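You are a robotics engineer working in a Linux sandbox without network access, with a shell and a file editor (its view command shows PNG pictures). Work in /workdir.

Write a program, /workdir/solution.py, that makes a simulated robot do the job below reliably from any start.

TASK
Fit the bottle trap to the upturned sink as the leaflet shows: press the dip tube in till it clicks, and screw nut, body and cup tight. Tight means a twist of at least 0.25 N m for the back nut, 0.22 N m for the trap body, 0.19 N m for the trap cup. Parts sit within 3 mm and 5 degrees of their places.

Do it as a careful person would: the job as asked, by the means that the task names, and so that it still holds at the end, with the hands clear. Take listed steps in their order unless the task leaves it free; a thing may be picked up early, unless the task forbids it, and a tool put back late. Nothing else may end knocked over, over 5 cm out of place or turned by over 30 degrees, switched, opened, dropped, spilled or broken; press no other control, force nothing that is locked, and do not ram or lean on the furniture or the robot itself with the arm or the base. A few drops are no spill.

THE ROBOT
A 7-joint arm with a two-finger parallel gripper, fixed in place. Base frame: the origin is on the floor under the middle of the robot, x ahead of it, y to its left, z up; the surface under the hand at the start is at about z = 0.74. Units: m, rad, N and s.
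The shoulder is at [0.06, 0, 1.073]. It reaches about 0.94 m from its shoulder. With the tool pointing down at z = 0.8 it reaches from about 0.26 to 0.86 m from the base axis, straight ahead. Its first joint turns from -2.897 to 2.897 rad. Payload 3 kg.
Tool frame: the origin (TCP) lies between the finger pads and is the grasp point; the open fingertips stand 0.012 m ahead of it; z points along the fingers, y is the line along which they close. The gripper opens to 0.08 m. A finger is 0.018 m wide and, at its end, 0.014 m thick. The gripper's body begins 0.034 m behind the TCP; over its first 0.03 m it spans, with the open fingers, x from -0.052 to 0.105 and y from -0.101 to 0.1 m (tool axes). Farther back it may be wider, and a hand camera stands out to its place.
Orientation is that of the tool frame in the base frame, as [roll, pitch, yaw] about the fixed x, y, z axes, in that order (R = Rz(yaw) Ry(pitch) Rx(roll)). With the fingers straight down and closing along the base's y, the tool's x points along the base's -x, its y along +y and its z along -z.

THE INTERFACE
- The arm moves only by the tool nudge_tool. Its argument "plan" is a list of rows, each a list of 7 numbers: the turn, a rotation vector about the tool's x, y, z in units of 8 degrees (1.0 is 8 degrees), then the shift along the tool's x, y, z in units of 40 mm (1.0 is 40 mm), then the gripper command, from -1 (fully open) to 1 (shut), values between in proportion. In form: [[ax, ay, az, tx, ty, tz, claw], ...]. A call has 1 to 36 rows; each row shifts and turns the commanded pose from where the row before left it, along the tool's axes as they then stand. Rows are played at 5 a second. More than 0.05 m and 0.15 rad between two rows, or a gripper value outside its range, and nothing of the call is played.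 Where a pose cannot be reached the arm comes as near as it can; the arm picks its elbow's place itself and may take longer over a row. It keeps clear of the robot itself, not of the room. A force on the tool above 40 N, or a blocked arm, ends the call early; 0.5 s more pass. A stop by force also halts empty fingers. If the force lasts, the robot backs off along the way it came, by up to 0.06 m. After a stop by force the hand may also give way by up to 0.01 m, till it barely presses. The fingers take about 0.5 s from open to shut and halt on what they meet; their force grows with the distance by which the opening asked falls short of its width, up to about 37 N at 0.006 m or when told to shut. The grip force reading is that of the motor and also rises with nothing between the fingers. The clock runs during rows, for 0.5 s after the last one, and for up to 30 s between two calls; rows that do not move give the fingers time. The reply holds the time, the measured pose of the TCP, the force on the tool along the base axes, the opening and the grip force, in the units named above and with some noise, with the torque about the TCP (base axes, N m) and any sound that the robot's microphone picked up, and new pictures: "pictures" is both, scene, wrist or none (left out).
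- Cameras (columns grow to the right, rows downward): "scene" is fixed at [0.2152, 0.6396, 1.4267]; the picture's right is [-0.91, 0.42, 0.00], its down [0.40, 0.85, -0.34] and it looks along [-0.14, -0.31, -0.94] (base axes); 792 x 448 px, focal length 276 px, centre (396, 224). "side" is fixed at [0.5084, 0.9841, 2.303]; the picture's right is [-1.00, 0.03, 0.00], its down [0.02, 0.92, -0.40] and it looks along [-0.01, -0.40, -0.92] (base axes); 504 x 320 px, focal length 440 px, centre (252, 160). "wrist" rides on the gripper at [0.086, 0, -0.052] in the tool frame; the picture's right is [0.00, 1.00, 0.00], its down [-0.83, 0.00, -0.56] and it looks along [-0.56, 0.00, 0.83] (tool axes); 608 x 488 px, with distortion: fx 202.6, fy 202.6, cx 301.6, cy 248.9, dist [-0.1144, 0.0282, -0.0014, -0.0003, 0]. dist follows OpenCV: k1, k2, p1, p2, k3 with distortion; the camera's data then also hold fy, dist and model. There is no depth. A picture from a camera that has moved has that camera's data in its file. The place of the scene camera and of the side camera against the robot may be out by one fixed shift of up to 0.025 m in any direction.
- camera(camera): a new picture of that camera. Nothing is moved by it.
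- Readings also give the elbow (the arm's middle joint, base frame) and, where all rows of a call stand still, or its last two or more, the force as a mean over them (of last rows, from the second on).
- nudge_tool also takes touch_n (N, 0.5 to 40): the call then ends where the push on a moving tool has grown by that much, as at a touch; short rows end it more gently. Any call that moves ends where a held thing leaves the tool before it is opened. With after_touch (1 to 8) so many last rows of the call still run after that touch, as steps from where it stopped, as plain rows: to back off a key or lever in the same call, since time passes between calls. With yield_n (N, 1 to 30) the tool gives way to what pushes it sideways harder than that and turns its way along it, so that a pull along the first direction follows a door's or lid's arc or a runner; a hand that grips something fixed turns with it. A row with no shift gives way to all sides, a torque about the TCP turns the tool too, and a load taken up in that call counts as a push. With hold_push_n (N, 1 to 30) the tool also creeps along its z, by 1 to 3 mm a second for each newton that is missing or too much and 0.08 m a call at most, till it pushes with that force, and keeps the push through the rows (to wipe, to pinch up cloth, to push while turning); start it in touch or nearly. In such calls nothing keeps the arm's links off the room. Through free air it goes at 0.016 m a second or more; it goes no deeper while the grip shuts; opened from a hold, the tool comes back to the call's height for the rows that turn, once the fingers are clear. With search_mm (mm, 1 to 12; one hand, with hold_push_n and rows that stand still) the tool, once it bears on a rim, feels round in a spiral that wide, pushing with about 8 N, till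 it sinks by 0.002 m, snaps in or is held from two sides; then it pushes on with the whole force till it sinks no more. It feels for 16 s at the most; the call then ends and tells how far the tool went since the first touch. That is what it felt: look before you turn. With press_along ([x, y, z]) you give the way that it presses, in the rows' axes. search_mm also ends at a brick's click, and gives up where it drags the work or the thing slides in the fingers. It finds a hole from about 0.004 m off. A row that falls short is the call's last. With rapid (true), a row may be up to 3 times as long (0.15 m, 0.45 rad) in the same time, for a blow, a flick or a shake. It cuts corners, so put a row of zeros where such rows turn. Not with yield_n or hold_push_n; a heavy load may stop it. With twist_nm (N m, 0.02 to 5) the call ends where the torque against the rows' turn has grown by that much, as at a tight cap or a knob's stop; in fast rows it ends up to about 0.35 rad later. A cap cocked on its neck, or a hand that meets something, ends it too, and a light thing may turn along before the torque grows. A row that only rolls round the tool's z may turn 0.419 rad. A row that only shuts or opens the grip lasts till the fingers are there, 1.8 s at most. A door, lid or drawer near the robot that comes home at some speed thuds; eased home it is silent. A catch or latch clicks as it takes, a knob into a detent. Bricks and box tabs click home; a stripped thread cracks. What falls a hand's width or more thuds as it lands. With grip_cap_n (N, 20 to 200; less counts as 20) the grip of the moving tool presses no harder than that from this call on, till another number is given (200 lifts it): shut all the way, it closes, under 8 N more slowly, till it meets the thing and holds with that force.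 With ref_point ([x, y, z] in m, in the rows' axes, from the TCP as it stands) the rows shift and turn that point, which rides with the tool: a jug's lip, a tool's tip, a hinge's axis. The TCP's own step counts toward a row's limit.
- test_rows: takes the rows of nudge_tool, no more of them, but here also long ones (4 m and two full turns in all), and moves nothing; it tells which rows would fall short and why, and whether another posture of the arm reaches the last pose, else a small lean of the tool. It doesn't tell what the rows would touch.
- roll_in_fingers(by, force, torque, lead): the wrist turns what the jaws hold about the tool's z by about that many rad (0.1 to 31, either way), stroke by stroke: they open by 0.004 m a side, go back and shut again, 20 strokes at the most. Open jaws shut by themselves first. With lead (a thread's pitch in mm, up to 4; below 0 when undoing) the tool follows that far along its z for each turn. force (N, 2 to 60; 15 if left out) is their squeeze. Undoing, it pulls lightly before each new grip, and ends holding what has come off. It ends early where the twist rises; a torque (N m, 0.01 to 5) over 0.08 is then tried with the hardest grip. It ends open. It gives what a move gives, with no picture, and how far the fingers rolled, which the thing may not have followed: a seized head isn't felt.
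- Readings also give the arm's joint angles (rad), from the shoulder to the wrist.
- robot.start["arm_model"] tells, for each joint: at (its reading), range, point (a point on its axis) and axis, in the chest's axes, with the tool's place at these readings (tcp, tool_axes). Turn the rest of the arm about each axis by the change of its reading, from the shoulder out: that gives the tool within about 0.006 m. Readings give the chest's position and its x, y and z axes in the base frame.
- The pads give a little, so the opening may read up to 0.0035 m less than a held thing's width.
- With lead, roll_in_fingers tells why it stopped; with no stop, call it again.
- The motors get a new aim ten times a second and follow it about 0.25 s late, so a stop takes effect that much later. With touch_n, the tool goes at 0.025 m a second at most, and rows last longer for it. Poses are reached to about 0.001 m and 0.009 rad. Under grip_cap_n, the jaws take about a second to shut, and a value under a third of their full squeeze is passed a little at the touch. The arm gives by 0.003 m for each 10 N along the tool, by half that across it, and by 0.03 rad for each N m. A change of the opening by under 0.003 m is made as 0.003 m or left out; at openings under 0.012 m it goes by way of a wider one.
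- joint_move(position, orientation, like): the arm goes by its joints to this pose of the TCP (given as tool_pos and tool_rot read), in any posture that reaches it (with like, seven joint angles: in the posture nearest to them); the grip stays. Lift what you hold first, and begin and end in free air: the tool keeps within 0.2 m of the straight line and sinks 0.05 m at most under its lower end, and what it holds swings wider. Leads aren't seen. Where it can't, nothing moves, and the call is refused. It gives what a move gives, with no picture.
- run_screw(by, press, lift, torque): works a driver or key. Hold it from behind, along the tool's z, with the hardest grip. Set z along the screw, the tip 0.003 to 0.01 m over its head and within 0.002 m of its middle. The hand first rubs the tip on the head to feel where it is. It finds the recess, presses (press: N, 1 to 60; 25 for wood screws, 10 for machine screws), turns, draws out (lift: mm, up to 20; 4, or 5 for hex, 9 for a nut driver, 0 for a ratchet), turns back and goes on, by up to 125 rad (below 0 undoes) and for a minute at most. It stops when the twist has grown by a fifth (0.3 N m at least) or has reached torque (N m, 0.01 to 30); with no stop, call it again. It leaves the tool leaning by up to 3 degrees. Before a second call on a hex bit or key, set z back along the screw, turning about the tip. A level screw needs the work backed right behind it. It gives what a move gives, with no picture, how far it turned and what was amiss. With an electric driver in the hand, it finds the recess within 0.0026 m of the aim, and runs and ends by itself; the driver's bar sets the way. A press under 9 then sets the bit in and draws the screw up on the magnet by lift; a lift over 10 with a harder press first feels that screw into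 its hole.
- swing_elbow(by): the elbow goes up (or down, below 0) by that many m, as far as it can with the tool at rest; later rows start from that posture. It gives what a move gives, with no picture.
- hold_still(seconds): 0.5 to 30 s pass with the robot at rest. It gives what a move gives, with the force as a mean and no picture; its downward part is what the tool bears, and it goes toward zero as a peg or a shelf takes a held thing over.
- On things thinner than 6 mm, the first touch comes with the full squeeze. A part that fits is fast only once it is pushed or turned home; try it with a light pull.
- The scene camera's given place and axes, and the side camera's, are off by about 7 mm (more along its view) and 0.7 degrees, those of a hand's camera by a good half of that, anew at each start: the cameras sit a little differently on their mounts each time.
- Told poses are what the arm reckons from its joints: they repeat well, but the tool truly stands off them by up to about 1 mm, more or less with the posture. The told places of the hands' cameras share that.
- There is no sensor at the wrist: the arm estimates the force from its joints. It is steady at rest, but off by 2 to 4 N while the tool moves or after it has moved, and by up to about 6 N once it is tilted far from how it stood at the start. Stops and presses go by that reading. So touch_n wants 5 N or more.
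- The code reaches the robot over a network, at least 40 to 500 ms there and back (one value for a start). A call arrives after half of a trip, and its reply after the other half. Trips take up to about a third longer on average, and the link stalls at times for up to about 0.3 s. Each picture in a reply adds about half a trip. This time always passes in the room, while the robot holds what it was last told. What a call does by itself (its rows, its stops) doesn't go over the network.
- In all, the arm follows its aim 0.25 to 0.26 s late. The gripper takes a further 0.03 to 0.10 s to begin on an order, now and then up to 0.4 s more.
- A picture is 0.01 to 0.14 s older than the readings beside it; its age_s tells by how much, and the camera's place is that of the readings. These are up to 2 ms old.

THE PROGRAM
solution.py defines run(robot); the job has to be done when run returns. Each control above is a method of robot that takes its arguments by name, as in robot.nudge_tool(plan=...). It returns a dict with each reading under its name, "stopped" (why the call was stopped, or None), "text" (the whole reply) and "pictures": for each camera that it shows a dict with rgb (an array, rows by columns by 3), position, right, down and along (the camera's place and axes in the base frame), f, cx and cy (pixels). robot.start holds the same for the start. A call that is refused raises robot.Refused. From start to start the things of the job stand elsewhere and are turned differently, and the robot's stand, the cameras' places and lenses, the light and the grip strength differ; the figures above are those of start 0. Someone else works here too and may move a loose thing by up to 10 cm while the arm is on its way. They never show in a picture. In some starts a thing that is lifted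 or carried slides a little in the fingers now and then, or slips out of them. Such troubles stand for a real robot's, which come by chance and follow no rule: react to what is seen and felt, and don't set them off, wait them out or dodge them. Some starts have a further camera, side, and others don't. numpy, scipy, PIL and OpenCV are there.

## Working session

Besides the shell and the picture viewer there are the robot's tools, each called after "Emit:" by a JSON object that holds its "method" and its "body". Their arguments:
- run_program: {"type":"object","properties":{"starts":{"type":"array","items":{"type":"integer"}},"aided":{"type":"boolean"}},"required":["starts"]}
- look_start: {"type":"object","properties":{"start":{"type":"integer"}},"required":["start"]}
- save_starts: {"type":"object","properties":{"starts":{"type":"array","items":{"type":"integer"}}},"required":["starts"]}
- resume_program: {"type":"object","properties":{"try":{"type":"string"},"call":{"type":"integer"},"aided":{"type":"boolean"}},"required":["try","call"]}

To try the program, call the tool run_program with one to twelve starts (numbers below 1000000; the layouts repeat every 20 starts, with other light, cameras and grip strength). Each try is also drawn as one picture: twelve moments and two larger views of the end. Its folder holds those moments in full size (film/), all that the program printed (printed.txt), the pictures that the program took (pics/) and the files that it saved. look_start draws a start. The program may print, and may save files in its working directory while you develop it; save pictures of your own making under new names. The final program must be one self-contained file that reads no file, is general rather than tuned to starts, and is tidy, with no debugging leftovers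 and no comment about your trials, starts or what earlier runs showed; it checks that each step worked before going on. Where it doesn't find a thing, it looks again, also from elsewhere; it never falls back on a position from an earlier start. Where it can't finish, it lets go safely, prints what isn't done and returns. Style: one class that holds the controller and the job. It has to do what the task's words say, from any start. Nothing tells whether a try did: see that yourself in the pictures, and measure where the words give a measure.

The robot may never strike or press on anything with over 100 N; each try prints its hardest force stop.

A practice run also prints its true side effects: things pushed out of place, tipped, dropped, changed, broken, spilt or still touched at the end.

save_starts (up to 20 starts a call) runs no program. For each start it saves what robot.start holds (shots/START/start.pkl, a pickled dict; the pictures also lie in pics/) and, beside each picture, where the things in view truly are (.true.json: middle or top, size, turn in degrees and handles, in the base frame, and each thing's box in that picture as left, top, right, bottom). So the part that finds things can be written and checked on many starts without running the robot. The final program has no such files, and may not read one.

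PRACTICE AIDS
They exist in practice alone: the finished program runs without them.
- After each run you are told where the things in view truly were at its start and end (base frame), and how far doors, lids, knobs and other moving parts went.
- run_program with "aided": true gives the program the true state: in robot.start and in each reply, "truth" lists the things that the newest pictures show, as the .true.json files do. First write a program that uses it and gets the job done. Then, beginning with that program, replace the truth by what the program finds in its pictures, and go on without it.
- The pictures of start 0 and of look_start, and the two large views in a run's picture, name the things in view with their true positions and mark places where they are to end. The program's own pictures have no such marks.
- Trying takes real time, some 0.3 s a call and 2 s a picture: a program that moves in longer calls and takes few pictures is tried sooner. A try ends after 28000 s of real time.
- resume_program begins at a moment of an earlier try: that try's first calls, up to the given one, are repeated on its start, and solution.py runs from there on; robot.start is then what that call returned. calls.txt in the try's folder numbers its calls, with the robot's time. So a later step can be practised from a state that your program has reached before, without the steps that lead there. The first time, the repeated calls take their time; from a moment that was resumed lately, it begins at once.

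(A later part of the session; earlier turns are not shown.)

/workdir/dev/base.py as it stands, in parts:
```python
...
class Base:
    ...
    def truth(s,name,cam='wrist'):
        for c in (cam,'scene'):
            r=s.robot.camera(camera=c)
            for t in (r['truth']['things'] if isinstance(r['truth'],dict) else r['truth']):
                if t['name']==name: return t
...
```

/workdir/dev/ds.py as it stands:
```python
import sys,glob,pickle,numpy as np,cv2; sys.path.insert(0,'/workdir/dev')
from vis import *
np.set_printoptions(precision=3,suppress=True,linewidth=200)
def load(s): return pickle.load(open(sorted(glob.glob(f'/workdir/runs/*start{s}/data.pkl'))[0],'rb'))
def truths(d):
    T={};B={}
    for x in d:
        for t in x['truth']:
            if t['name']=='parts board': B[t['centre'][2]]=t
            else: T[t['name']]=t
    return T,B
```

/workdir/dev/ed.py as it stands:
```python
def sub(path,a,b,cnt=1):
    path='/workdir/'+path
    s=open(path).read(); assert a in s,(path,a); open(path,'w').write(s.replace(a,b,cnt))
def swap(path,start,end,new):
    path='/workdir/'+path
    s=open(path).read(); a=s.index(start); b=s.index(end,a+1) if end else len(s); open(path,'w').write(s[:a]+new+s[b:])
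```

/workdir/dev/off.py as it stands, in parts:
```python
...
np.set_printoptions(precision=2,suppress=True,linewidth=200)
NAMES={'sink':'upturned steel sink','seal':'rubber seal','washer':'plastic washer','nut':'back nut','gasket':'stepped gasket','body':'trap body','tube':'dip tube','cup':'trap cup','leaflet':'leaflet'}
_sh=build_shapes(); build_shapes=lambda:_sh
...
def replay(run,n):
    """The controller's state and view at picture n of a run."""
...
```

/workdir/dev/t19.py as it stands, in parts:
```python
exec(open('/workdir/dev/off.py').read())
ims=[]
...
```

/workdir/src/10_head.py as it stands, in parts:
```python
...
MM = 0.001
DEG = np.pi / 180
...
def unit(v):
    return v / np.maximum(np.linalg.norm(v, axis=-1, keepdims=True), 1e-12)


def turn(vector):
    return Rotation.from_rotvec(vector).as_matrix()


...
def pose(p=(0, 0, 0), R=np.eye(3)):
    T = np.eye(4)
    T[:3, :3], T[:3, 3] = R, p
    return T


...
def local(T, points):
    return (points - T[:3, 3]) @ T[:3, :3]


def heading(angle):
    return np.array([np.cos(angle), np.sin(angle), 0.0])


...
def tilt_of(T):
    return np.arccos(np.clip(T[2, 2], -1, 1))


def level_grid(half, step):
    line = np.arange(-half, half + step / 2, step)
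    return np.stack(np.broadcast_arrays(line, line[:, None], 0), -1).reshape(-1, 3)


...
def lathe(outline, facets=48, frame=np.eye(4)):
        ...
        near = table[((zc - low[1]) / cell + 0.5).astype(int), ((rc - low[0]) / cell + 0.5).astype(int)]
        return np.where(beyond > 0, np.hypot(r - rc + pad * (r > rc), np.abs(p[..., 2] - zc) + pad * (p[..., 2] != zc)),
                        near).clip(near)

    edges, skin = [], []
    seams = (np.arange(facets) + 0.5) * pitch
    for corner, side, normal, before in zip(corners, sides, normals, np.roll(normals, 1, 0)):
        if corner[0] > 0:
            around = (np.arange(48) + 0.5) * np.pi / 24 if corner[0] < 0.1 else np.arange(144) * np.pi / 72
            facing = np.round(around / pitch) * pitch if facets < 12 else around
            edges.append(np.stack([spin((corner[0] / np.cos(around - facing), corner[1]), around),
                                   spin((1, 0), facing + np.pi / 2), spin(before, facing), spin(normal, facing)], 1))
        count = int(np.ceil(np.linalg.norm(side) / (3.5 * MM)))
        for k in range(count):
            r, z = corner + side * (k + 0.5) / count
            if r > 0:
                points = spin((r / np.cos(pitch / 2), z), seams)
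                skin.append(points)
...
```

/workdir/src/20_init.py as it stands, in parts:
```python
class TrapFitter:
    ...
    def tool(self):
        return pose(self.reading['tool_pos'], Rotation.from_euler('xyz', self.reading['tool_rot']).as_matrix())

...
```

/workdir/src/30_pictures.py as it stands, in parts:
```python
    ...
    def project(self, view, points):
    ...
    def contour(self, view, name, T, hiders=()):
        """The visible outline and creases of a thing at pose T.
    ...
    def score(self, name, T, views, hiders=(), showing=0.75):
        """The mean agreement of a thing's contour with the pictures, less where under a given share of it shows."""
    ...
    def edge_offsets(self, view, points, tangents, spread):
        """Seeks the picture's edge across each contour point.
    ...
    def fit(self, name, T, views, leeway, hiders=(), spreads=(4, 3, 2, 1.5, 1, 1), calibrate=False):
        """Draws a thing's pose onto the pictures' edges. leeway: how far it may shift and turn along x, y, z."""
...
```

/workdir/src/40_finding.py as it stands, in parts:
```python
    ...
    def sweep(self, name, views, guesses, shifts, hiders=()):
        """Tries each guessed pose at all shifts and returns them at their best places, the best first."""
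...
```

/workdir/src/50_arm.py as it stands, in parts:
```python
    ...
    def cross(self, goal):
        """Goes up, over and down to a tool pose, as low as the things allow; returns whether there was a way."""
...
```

View /workdir/dev/a.png

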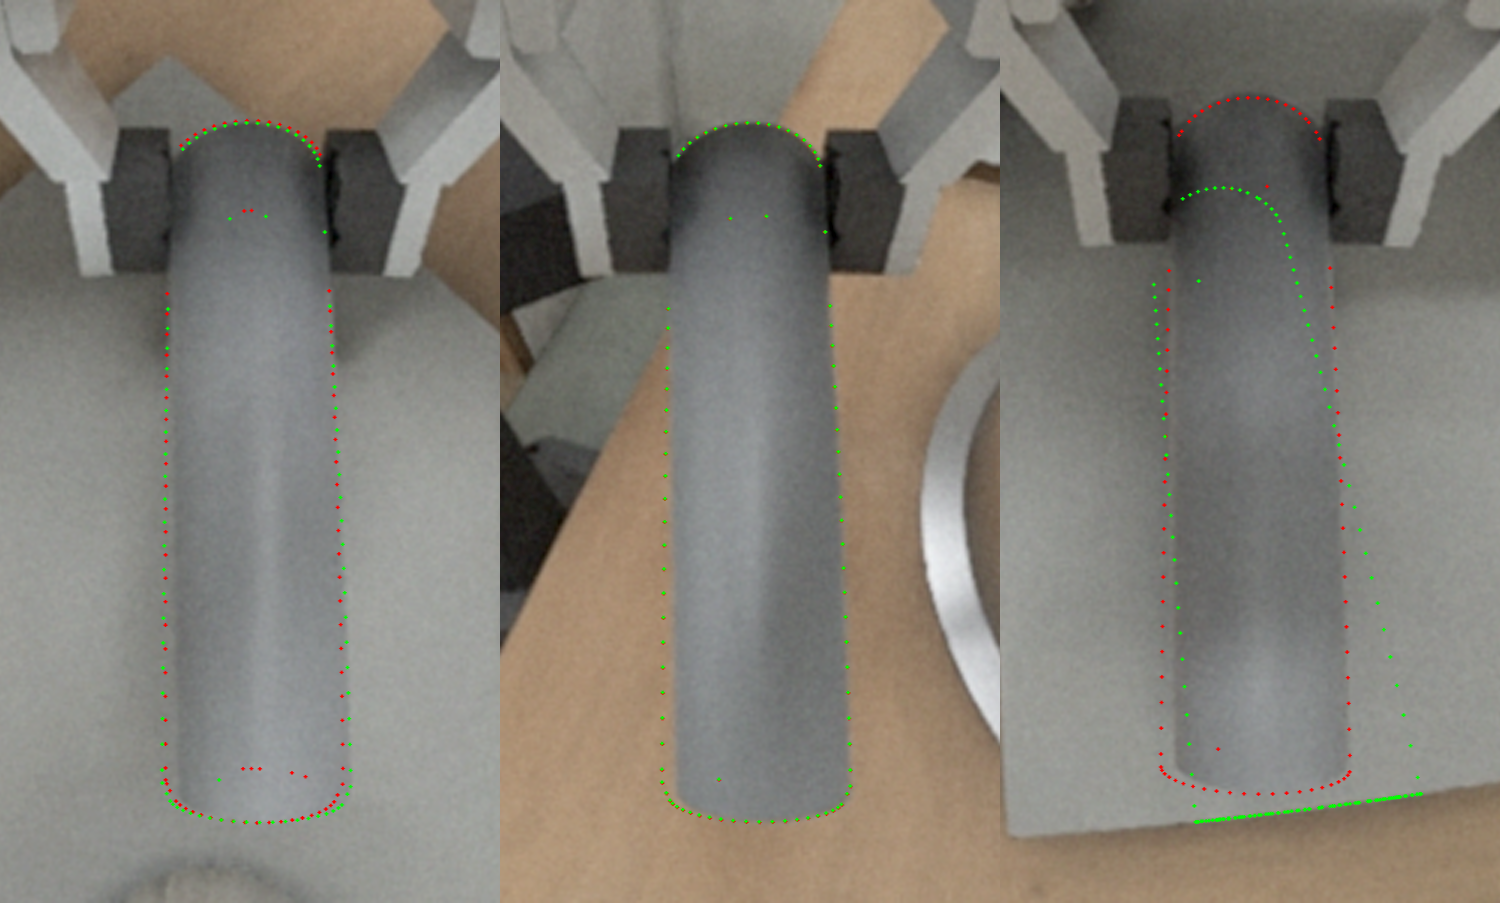

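```bash
cd /workdir; cat > /tmp/p.py <<'EOF'
import sys; sys.path.insert(0,'/workdir/dev')
from ed import sub, swap
sub('src/10_head.py', "            around = (np.arange(48) + 0.5) * np.pi / 24 if corner[0] < 0.1 else np.arange(144) * np.pi / 72\n", "            count = 24 if corners[:, 0].max() < 0.015 else 48 if corner[0] < 0.1 else 144\n            around = (np.arange(count) + 0.5) * 2 * np.pi / count\n")
EOF
python /tmp/p.py; cat > dev/t20.py <<'EOF'
exec(open('/workdir/dev/off.py').read())
import os
def snug(f,name,T,v):
    p,t,o,c=f.contour(v,name,T)
    if len(p)<10: return 0
    _,off,w=f.edge_offsets(v,p,t,1.5)
    return (w*np.exp(-0.5*(off/0.9)**2)).sum()/max(len(p),0.4*c)
for run in sorted(glob.glob('/workdir/runs/038_*')):
    run=os.path.basename(run); base=None
    for m in sorted(glob.glob(f'/workdir/runs/{run}/m???.pkl')):
        st=pickle.load(open(m,'rb'))['state']
        if not st['held']: base=None; continue
        n=int(m[-7:-4]); f,v=replay(run,n)
        if base is None: base=f.load
        hv=SimpleNamespace(**{**vars(v),'tool':np.eye(4)}); name=shape=f.held
        steady=f.fit(shape,base,[hv],(1*MM,0.1*MM,0.1*MM,0.003,0.001,0.02))
        pitched = [pose(R=turn(Y * angle)) @ base for angle in np.arange(-30, 31, 3) * DEG]
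        slid = [f.fit(shape, T, [hv], (5 * MM, 0.2 * MM, 5 * MM, 0.02, 0.1, 0.05)) for T in [base] + f.sweep(shape, [hv], pitched, level_grid(12 * MM, MM)[:, [0, 2, 1]])[:3]]
        tt=v.truth.get('dip tube',{}).get('tilt',0)
        def d(T):
            a=tilt_of(v.tool@T)/DEG
            return '%.2f %.2f dp%5.1f e%5.1f |'%(f.score(shape,T,[hv],showing=0.4),snug(f,shape,T,hv),(np.arctan2(T[0,2],T[2,2])-np.arctan2(base[0,2],base[2,2]))/DEG,min(a-tt,180-a-tt,key=abs))
        print(run[4:],n,*[d(T) for T in [steady]+slid])
EOF
python dev/t20.py
```

```text
start1 18 0.44 0.31 dp -0.0 e  0.1 | 0.59 0.48 dp -2.2 e -2.2 | 0.59 0.48 dp -2.4 e -2.4 | 0.60 0.48 dp -2.7 e -2.6 | 0.59 0.48 dp -2.3 e -2.2 |
start1 19 0.76 0.61 dp -0.0 e  0.2 | 0.82 0.74 dp -0.2 e -0.0 | 0.82 0.74 dp -0.3 e -0.1 | 0.82 0.74 dp -0.3 e -0.1 | 0.82 0.74 dp -0.4 e -0.2 |
start1 20 0.85 0.56 dp -0.0 e -0.7 | 0.96 0.91 dp -1.1 e  0.1 | 0.94 0.90 dp -1.2 e  0.1 | 0.96 0.91 dp -1.1 e  0.1 | 0.94 0.90 dp -1.2 e  0.2 |
start1 21 0.58 0.42 dp -0.0 e  0.2 | 0.64 0.54 dp -1.3 e -1.1 | 0.64 0.54 dp -1.4 e -1.3 | 0.64 0.54 dp -1.3 e -1.1 | 0.64 0.54 dp -1.5 e -1.3 |
start1 25 0.64 0.40 dp -0.0 e -0.0 | 0.73 0.59 dp -0.6 e -0.6 | 0.73 0.59 dp -0.6 e -0.6 | 0.73 0.58 dp -0.7 e -0.7 | 0.71 0.56 dp  2.3 e  2.3 |
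start1 26 0.79 0.55 dp -0.0 e  0.3 | 0.83 0.72 dp  0.1 e  0.2 | 0.83 0.72 dp  0.0 e  0.2 | 0.83 0.72 dp -0.0 e  0.3 | 0.83 0.73 dp  0.4 e -0.1 |
start1 27 0.79 0.51 dp -0.0 e  0.4 | 0.90 0.78 dp -1.2 e -0.3 | 0.90 0.78 dp -1.2 e -0.3 | 0.90 0.78 dp -1.4 e -0.4 | 0.88 0.77 dp -1.2 e -0.3 |
start2 18 0.56 0.47 dp -0.0 e -0.1 | 0.66 0.60 dp -0.5 e -0.7 | 0.66 0.59 dp -1.3 e -1.4 | 0.66 0.60 dp -0.6 e -0.7 | 0.66 0.60 dp -0.9 e -1.0 |
start2 26 0.68 0.48 dp -0.0 e -0.1 | 0.78 0.71 dp -0.8 e -0.9 | 0.78 0.71 dp -0.7 e -0.9 | 0.77 0.70 dp -1.1 e -1.2 | 0.79 0.71 dp -0.9 e -1.1 |
start2 27 0.72 0.60 dp -0.0 e  0.5 | 0.87 0.76 dp  1.1 e -0.6 | 0.87 0.76 dp  1.0 e -0.6 | 0.87 0.76 dp  0.7 e -0.2 | 0.87 0.76 dp  0.4 e  0.1 |
start2 28 0.77 0.53 dp -0.0 e  0.3 | 0.92 0.84 dp -0.4 e  0.3 | 0.92 0.84 dp -0.4 e  0.2 | 0.92 0.84 dp -0.4 e  0.2 | 0.91 0.84 dp -0.7 e  0.1 |
start3 22 0.51 0.38 dp -0.0 e  0.1 | 0.56 0.45 dp -1.2 e -1.1 | 0.56 0.45 dp -1.2 e -1.1 | 0.55 0.45 dp -1.6 e -1.5 | 0.47 0.36 dp  0.8 e  0.9 |
start3 23 0.71 0.61 dp -0.0 e -0.6 | 0.74 0.65 dp  1.1 e -1.7 | 0.74 0.65 dp  1.1 e -1.7 | 0.73 0.65 dp  0.9 e -1.5 | 0.75 0.66 dp  1.2 e -1.8 |
start3 24 0.86 0.68 dp -0.0 e -0.1 | 0.87 0.80 dp -0.8 e -0.9 | 0.88 0.81 dp -1.0 e -1.1 | 0.87 0.80 dp -0.9 e -0.9 | 0.88 0.81 dp -1.1 e -1.2 |
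start3 25 0.45 0.34 dp -0.0 e -0.1 | 0.48 0.38 dp -0.5 e -0.6 | 0.48 0.38 dp -0.5 e -0.6 | 0.45 0.36 dp -2.2 e -2.3 | 0.44 0.35 dp -2.4 e -2.5 |
start3 29 0.56 0.38 dp -0.0 e -0.1 | 0.61 0.50 dp -1.9 e -2.0 | 0.61 0.50 dp -2.0 e -2.1 | 0.61 0.50 dp -2.8 e -2.9 | 0.61 0.49 dp -3.3 e -3.4 |
start3 30 0.79 0.70 dp -0.0 e  0.4 | 0.81 0.74 dp -1.2 e -0.9 | 0.81 0.74 dp -1.3 e -0.9 | 0.80 0.73 dp -1.4 e -1.0 | 0.80 0.73 dp -1.6 e -1.2 |
start3 31 0.84 0.63 dp -0.0 e -0.3 | 0.90 0.85 dp -1.8 e  0.5 | 0.90 0.85 dp -1.8 e  0.5 | 0.90 0.85 dp -1.9 e  0.7 | 0.90 0.86 dp -2.1 e  0.8 |
start5 18 0.62 0.49 dp  0.0 e -0.3 | 0.67 0.60 dp -0.7 e -1.0 | 0.67 0.60 dp -0.8 e -1.1 | 0.67 0.60 dp -0.7 e -1.0 | 0.67 0.60 dp -0.7 e -1.0 |
start5 19 0.73 0.68 dp -0.0 e -0.5 | 0.80 0.76 dp  0.4 e -0.1 | 0.80 0.76 dp  0.2 e -0.3 | 0.80 0.76 dp  0.5 e -0.0 | 0.80 0.76 dp  0.5 e  0.0 |
start5 20 0.86 0.66 dp -0.0 e  0.1 | 0.95 0.93 dp -0.9 e  0.7 | 0.95 0.93 dp -0.9 e  0.8 | 0.95 0.93 dp -0.9 e  0.8 | 0.95 0.93 dp -1.0 e  0.8 |
start5 21 0.62 0.49 dp -0.0 e -0.3 | 0.66 0.59 dp -0.9 e -1.2 | 0.66 0.59 dp -1.0 e -1.3 | 0.66 0.59 dp -0.9 e -1.2 | 0.68 0.61 dp -1.1 e -1.4 |
start5 25 0.49 0.39 dp -0.0 e -0.1 | 0.65 0.55 dp -1.2 e -1.3 | 0.65 0.54 dp -1.6 e -1.7 | 0.67 0.55 dp -1.9 e -2.0 | 0.65 0.55 dp -1.0 e -1.1 |
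start5 26 0.65 0.65 dp -0.0 e -0.1 | 0.71 0.72 dp  0.6 e -0.7 | 0.71 0.72 dp  0.4 e -0.5 | 0.73 0.73 dp  0.1 e -0.2 | 0.73 0.73 dp  0.9 e -1.0 |
start5 27 0.77 0.56 dp -0.0 e -0.6 | 0.91 0.83 dp -0.5 e -0.5 | 0.90 0.83 dp -0.7 e -0.7 | 0.90 0.83 dp -0.3 e -0.3 | 0.90 0.83 dp -0.5 e -0.5 |
start7 18 0.79 0.52 dp -0.0 e  0.2 | 0.85 0.75 dp -0.7 e -0.5 | 0.85 0.75 dp -0.8 e -0.5 | 0.85 0.75 dp -1.2 e -0.9 | 0.85 0.75 dp -0.6 e -0.4 |
start7 19 0.75 0.64 dp -0.0 e -0.5 | 0.75 0.69 dp  1.4 e -1.8 | 0.75 0.69 dp  1.3 e -1.8 | 0.75 0.69 dp  1.7 e -2.2 | 0.76 0.68 dp  0.9 e -1.4 |
start7 20 0.85 0.58 dp -0.0 e  0.4 | 0.94 0.85 dp -0.4 e  0.4 | 0.94 0.85 dp -0.3 e  0.4 | 0.92 0.84 dp -0.7 e  0.2 | 0.92 0.84 dp -0.5 e  0.3 |
start7 21 0.46 0.38 dp -0.0 e -0.2 | 0.58 0.50 dp -0.6 e -0.8 | 0.58 0.50 dp -0.6 e -0.8 | 0.57 0.50 dp -0.3 e -0.5 | 0.58 0.50 dp -1.4 e -1.5 |
start7 25 0.79 0.66 dp -0.0 e  0.2 | 0.79 0.74 dp -3.1 e -2.8 | 0.79 0.74 dp -3.1 e -2.8 | 0.79 0.74 dp -3.3 e -3.1 | 0.79 0.74 dp -3.4 e -3.2 |
start7 26 0.82 0.78 dp -0.0 e  0.1 | 0.81 0.78 dp -0.7 e -0.6 | 0.81 0.78 dp -0.7 e -0.6 | 0.81 0.78 dp -1.3 e -1.2 | 0.81 0.78 dp -1.5 e -1.4 |
start7 27 0.91 0.81 dp  0.0 e -0.7 | 0.92 0.89 dp -1.8 e  0.9 | 0.92 0.89 dp -1.8 e  0.9 | 0.92 0.89 dp -1.9 e  1.0 | 0.92 0.89 dp -2.2 e  1.2 |
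start8 18 0.35 0.24 dp -0.0 e  0.2 | 0.43 0.35 dp  4.7 e  4.9 | 0.42 0.35 dp  5.6 e  5.9 | 0.43 0.35 dp  5.1 e  5.3 | 0.37 0.32 dp  8.6 e  8.8 |
start8 19 0.71 0.45 dp -0.0 e -0.5 | 0.78 0.60 dp  0.4 e -1.0 | 0.75 0.55 dp  2.1 e -2.7 | 0.76 0.56 dp  1.6 e -2.2 | 0.78 0.60 dp  0.4 e -1.0 |
start8 20 0.64 0.48 dp -0.0 e -0.1 | 0.67 0.61 dp  3.2 e  3.3 | 0.61 0.61 dp  5.7 e  4.1 | 0.64 0.62 dp  5.0 e  4.8 | 0.68 0.62 dp  2.9 e  2.9 |
start8 21 0.39 0.30 dp -0.0 e -0.1 | 0.42 0.34 dp -0.7 e  0.5 | 0.42 0.34 dp -0.0 e -0.1 | 0.42 0.33 dp  1.7 e -1.8 | 0.39 0.30 dp -2.8 e  2.7 |
start8 25 0.37 0.29 dp -0.0 e  0.1 | 0.40 0.32 dp -2.1 e -2.0 | 0.40 0.32 dp -2.0 e -1.9 | 0.40 0.32 dp -0.0 e  0.1 | 0.35 0.30 dp  3.0 e  3.1 |
start8 26 0.81 0.60 dp -0.0 e  0.6 | 0.85 0.77 dp -1.5 e -0.9 | 0.85 0.77 dp -1.5 e -0.9 | 0.84 0.75 dp -1.3 e -0.6 | 0.84 0.76 dp -1.4 e -0.8 |
start8 27 0.83 0.65 dp -0.0 e  0.1 | 0.87 0.82 dp -1.6 e  1.6 | 0.87 0.82 dp -1.6 e  1.6 | 0.86 0.80 dp -1.4 e  1.3 | 0.87 0.82 dp -1.7 e  1.7 |
start9 18 0.65 0.54 dp -0.0 e  0.2 | 0.69 0.59 dp  0.7 e  0.9 | 0.69 0.59 dp  0.7 e  0.9 | 0.69 0.59 dp  0.9 e  1.1 | 0.68 0.58 dp  0.3 e  0.5 |
start9 19 0.83 0.61 dp -0.0 e  0.2 | 0.88 0.75 dp  1.2 e -1.0 | 0.89 0.75 dp  1.0 e -0.8 | 0.88 0.75 dp  1.1 e -0.9 | 0.88 0.76 dp  1.3 e -1.1 |
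start9 20 0.86 0.59 dp -0.0 e -0.6 | 0.93 0.89 dp -0.6 e -0.8 | 0.93 0.89 dp -0.7 e -0.9 | 0.93 0.89 dp -0.6 e -0.8 | 0.93 0.88 dp -0.8 e -1.0 |
start9 21 0.53 0.44 dp -0.0 e -0.1 | 0.63 0.52 dp  0.9 e  0.8 | 0.64 0.53 dp  0.0 e -0.1 | 0.63 0.53 dp  0.6 e  0.5 | 0.64 0.53 dp -0.3 e -0.4 |
start9 25 0.62 0.47 dp -0.0 e  0.2 | 0.66 0.54 dp -1.9 e -1.7 | 0.64 0.52 dp -0.8 e -0.6 | 0.66 0.54 dp -1.9 e -1.7 | 0.65 0.53 dp -2.7 e -2.5 |
start9 26 0.85 0.75 dp -0.0 e  0.7 | 0.85 0.79 dp -0.2 e  0.4 | 0.85 0.79 dp -0.2 e  0.4 | 0.85 0.79 dp  0.0 e  0.7 | 0.85 0.79 dp -0.4 e  0.3 |
start9 27 0.91 0.68 dp -0.0 e  0.1 | 0.90 0.79 dp -2.4 e  2.3 | 0.90 0.79 dp -2.4 e  2.3 | 0.90 0.79 dp -2.6 e  2.6 | 0.91 0.79 dp -2.9 e  2.9 |
```

```bash
cd /workdir; cat > dev/t21.py <<'EOF'
exec(open('/workdir/dev/off.py').read())
import os
def chamfer(self, view, cut, image, tiltprior=None):
    hand = SimpleNamespace(**{**vars(view), 'tool': np.linalg.inv(self.load)})
    corner = np.round(self.project(hand, 3 * MM * Z)).astype(int) - 48
    patch = cv2.getRectSubPix(image, (97, 97), tuple(corner + 48.0)).ravel()
    v, u = np.mgrid[-48:49, -48:49].reshape(2, -1) / 48
    hinge=np.cross(Z,unit(local(self.load,self.mount[:3,3])*[1,1,0]))
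    def silhouette(outline, blur, change):
        rings = np.array([(r + change[2]) * heading(a) + z * Z for r, z in outline for a in np.arange(72) * 5 * DEG])
        rings = rings@turn(hinge*change[3]*2*DEG).T
        hull = cv2.convexHull(((self.project(hand, rings * MM) + change[:2] - corner + 0.5) * 8 - 0.5).astype(np.float32))
        fine = cv2.fillConvexPoly(np.zeros((776, 776), np.uint8), np.round(hull * 16).astype(np.int32), 255, shift=4)
        return cv2.GaussianBlur(cv2.resize(fine / 255.0, (97, 97), interpolation=cv2.INTER_AREA), (0, 0), blur).ravel()
    square, fits = ((13, 0), (13, 50)), []
    k=4 if tiltprior else 3
    near=np.linalg.norm(np.stack([u,v],-1)*48+48+corner-self.project(hand,0*Z),axis=1)<tiltprior if tiltprior else True
    for blur in (0.7, 1.0, 1.4, 2.0, 2.8):
        change = np.zeros(4)
        for _ in range(4):
            plain, other = silhouette(square, blur, change), silhouette(cut, blur, change)
            slopes = [silhouette(square, blur, change + step) - silhouette(square, blur, change - step) for step in np.eye(4)[:k] / 2]
            rows = np.column_stack([plain, other - plain, *slopes, np.ones_like(u), u, v, plain * u, plain * v])
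            rim = (ndimage.gaussian_filter((plain * (1 - plain)).reshape(97, 97), 2).ravel() > 0.004)&near
            weights = np.linalg.lstsq(rows[rim], patch[rim], rcond=None)[0]
            change[:k] += np.clip(weights[2:2+k] / weights[0], -1.5, 1.5)
        fits.append((np.std(rows[rim] @ weights - patch[rim])/abs(weights[0]), weights[1] / weights[0], blur,change[3]*2))
    return min(fits)
out=[]
for run in sorted(glob.glob('/workdir/runs/038_*'))+['/workdir/runs/037_start13']:
    run=os.path.basename(run); base=None; k=0
    for m in sorted(glob.glob(f'/workdir/runs/{run}/m???.pkl'))[:40]:
        st=pickle.load(open(m,'rb'))['state']
        if st['held']!='tube': base=None; continue
        n=int(m[-7:-4]); f,v=replay(run,n)
        if base is None: base=f.load; k=0
        k+=1
        if k not in (2,3) or run.startswith('037') and k==3: continue
        hv=SimpleNamespace(**{**vars(v),'tool':np.eye(4)})
        f.load=f.fit('tube',base,[hv],(1*MM,0.1*MM,0.1*MM,0.003,0.001,0.02))
        right=(v.truth['dip tube']['tilt']<90)
        image=v.warmth if k==2 else v.rgb.astype(np.float32).sum(-1)
        res=[chamfer(f,v,((13-dr,0),(13,dz),(13,50)),image,tp) for dr,dz,tp in ((1.5,1.5,None),(1,2,None),(1,2,45),(0.8,2.5,None))]
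        out.append((k,right,run[4:],n,' | '.join('%5.2f r%.3f b%.1f t%4.1f'%(r[1],r[0],r[2],r[3]) for r in res)))
for o in sorted(out): print(*o)
EOF
python dev/t21.py
```

```text
2 False start1 26  0.12 r0.059 b1.4 t 0.0 |  0.20 r0.059 b1.4 t 0.0 |  0.00 r0.032 b1.4 t 1.4 |  0.23 r0.059 b1.4 t 0.0
2 False start13 73 -0.15 r0.043 b1.4 t 0.0 | -0.12 r0.044 b1.4 t 0.0 | -0.12 r0.036 b1.4 t 0.2 | -0.10 r0.044 b1.4 t 0.0
2 False start2 27 -0.00 r0.063 b1.4 t 0.0 |  0.12 r0.063 b1.4 t 0.0 | -0.07 r0.050 b1.4 t 2.3 |  0.20 r0.063 b1.4 t 0.0
2 False start3 23  0.03 r0.049 b1.4 t 0.0 |  0.16 r0.048 b1.4 t 0.0 | -0.01 r0.043 b1.4 t 2.2 |  0.24 r0.048 b1.4 t 0.0
2 False start5 26 -0.03 r0.042 b1.4 t 0.0 |  0.09 r0.041 b1.4 t 0.0 | -0.01 r0.040 b1.4 t 0.9 |  0.17 r0.041 b1.4 t 0.0
2 False start7 19  0.07 r0.062 b1.4 t 0.0 |  0.22 r0.061 b1.4 t 0.0 | -0.10 r0.057 b1.4 t 3.6 |  0.32 r0.060 b1.4 t 0.0
2 False start8 19 -0.06 r0.038 b1.4 t 0.0 |  0.02 r0.038 b1.4 t 0.0 | -0.05 r0.032 b1.4 t 0.7 |  0.06 r0.038 b1.4 t 0.0
2 False start9 19  0.26 r0.040 b1.4 t 0.0 |  0.38 r0.039 b1.4 t 0.0 |  0.20 r0.034 b1.4 t 0.9 |  0.46 r0.038 b1.4 t 0.0
2 True start1 19  1.46 r0.058 b2.0 t 0.0 |  1.64 r0.055 b2.0 t 0.0 |  0.91 r0.038 b1.4 t 3.2 |  1.74 r0.055 b2.0 t 0.0
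2 True start13 67  0.91 r0.055 b1.4 t 0.0 |  1.35 r0.052 b1.4 t 0.0 |  1.57 r0.042 b1.4 t-2.7 |  1.36 r0.052 b1.4 t 0.0
2 True start3 30  0.56 r0.100 b1.4 t 0.0 |  1.04 r0.098 b1.4 t 0.0 |  1.24 r0.033 b1.4 t-1.3 |  1.09 r0.099 b1.4 t 0.0
2 True start5 19  0.90 r0.060 b1.4 t 0.0 |  1.39 r0.056 b1.4 t 0.0 |  1.40 r0.048 b1.4 t-1.0 |  1.36 r0.057 b2.0 t 0.0
2 True start7 26  0.97 r0.055 b1.4 t 0.0 |  1.69 r0.051 b1.4 t 0.0 |  0.15 r0.035 b1.4 t 7.5 |  1.74 r0.051 b1.4 t 0.0
2 True start8 26  1.00 r0.041 b1.4 t 0.0 |  1.37 r0.038 b1.4 t 0.0 |  1.35 r0.033 b1.4 t-0.3 |  1.39 r0.039 b1.4 t 0.0
2 True start9 26  1.50 r0.061 b2.0 t 0.0 |  1.83 r0.059 b2.0 t 0.0 | -0.26 r0.052 b2.0 t 9.8 |  1.88 r0.057 b2.0 t 0.0
3 False start1 27 -0.11 r0.106 b1.0 t 0.0 | -0.02 r0.105 b1.0 t 0.0 | -0.05 r0.050 b1.0 t 0.5 |  0.02 r0.105 b1.0 t 0.0
3 False start2 28 -0.16 r0.097 b0.7 t 0.0 | -0.13 r0.097 b0.7 t 0.0 | -0.09 r0.088 b0.7 t 0.4 | -0.13 r0.097 b0.7 t 0.0
3 False start3 24 -0.05 r0.107 b0.7 t 0.0 | -0.02 r0.107 b0.7 t 0.0 | -0.01 r0.044 b0.7 t 0.0 |  0.01 r0.107 b0.7 t 0.0
3 False start5 27 -0.11 r0.086 b0.7 t 0.0 | -0.07 r0.085 b0.7 t 0.0 | -0.07 r0.069 b0.7 t 0.7 | -0.07 r0.085 b0.7 t 0.0
3 False start7 20 -0.14 r0.117 b0.7 t 0.0 | -0.06 r0.115 b0.7 t 0.0 | -0.23 r0.088 b0.7 t 0.7 | -0.09 r0.115 b0.7 t 0.0
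3 False start8 20 -0.93 r0.282 b2.8 t 0.0 | -0.10 r0.275 b2.8 t 0.0 |  0.18 r0.227 b2.0 t-0.8 |  0.12 r0.272 b2.0 t 0.0
3 False start9 20  0.01 r0.127 b1.0 t 0.0 |  0.14 r0.126 b1.0 t 0.0 |  0.03 r0.078 b1.0 t 0.4 |  0.23 r0.126 b1.0 t 0.0
3 True start1 20  0.73 r0.100 b1.0 t 0.0 |  1.09 r0.096 b1.0 t 0.0 |  0.86 r0.094 b1.0 t 1.7 |  1.20 r0.098 b1.0 t 0.0
3 True start3 31  0.05 r0.118 b1.0 t 0.0 |  0.80 r0.108 b0.7 t 0.0 |  0.98 r0.052 b0.7 t-0.2 |  1.06 r0.108 b0.7 t 0.0
3 True start5 20  0.21 r0.145 b1.4 t 0.0 |  0.98 r0.122 b0.7 t 0.0 |  1.25 r0.082 b0.7 t 1.1 |  1.13 r0.120 b1.0 t 0.0
3 True start7 27  0.02 r0.135 b1.0 t 0.0 |  1.00 r0.117 b0.7 t 0.0 |  0.30 r0.097 b1.0 t 4.4 |  1.35 r0.119 b0.7 t 0.0
3 True start8 27  0.08 r0.210 b1.4 t 0.0 |  0.60 r0.207 b1.4 t 0.0 | -0.63 r0.175 b1.4 t 8.4 |  1.00 r0.207 b1.0 t 0.0
3 True start9 27  0.36 r0.088 b1.0 t 0.0 |  1.00 r0.080 b1.0 t 0.0 |  1.03 r0.076 b1.0 t 1.2 |  1.11 r0.081 b1.0 t 0.0
```

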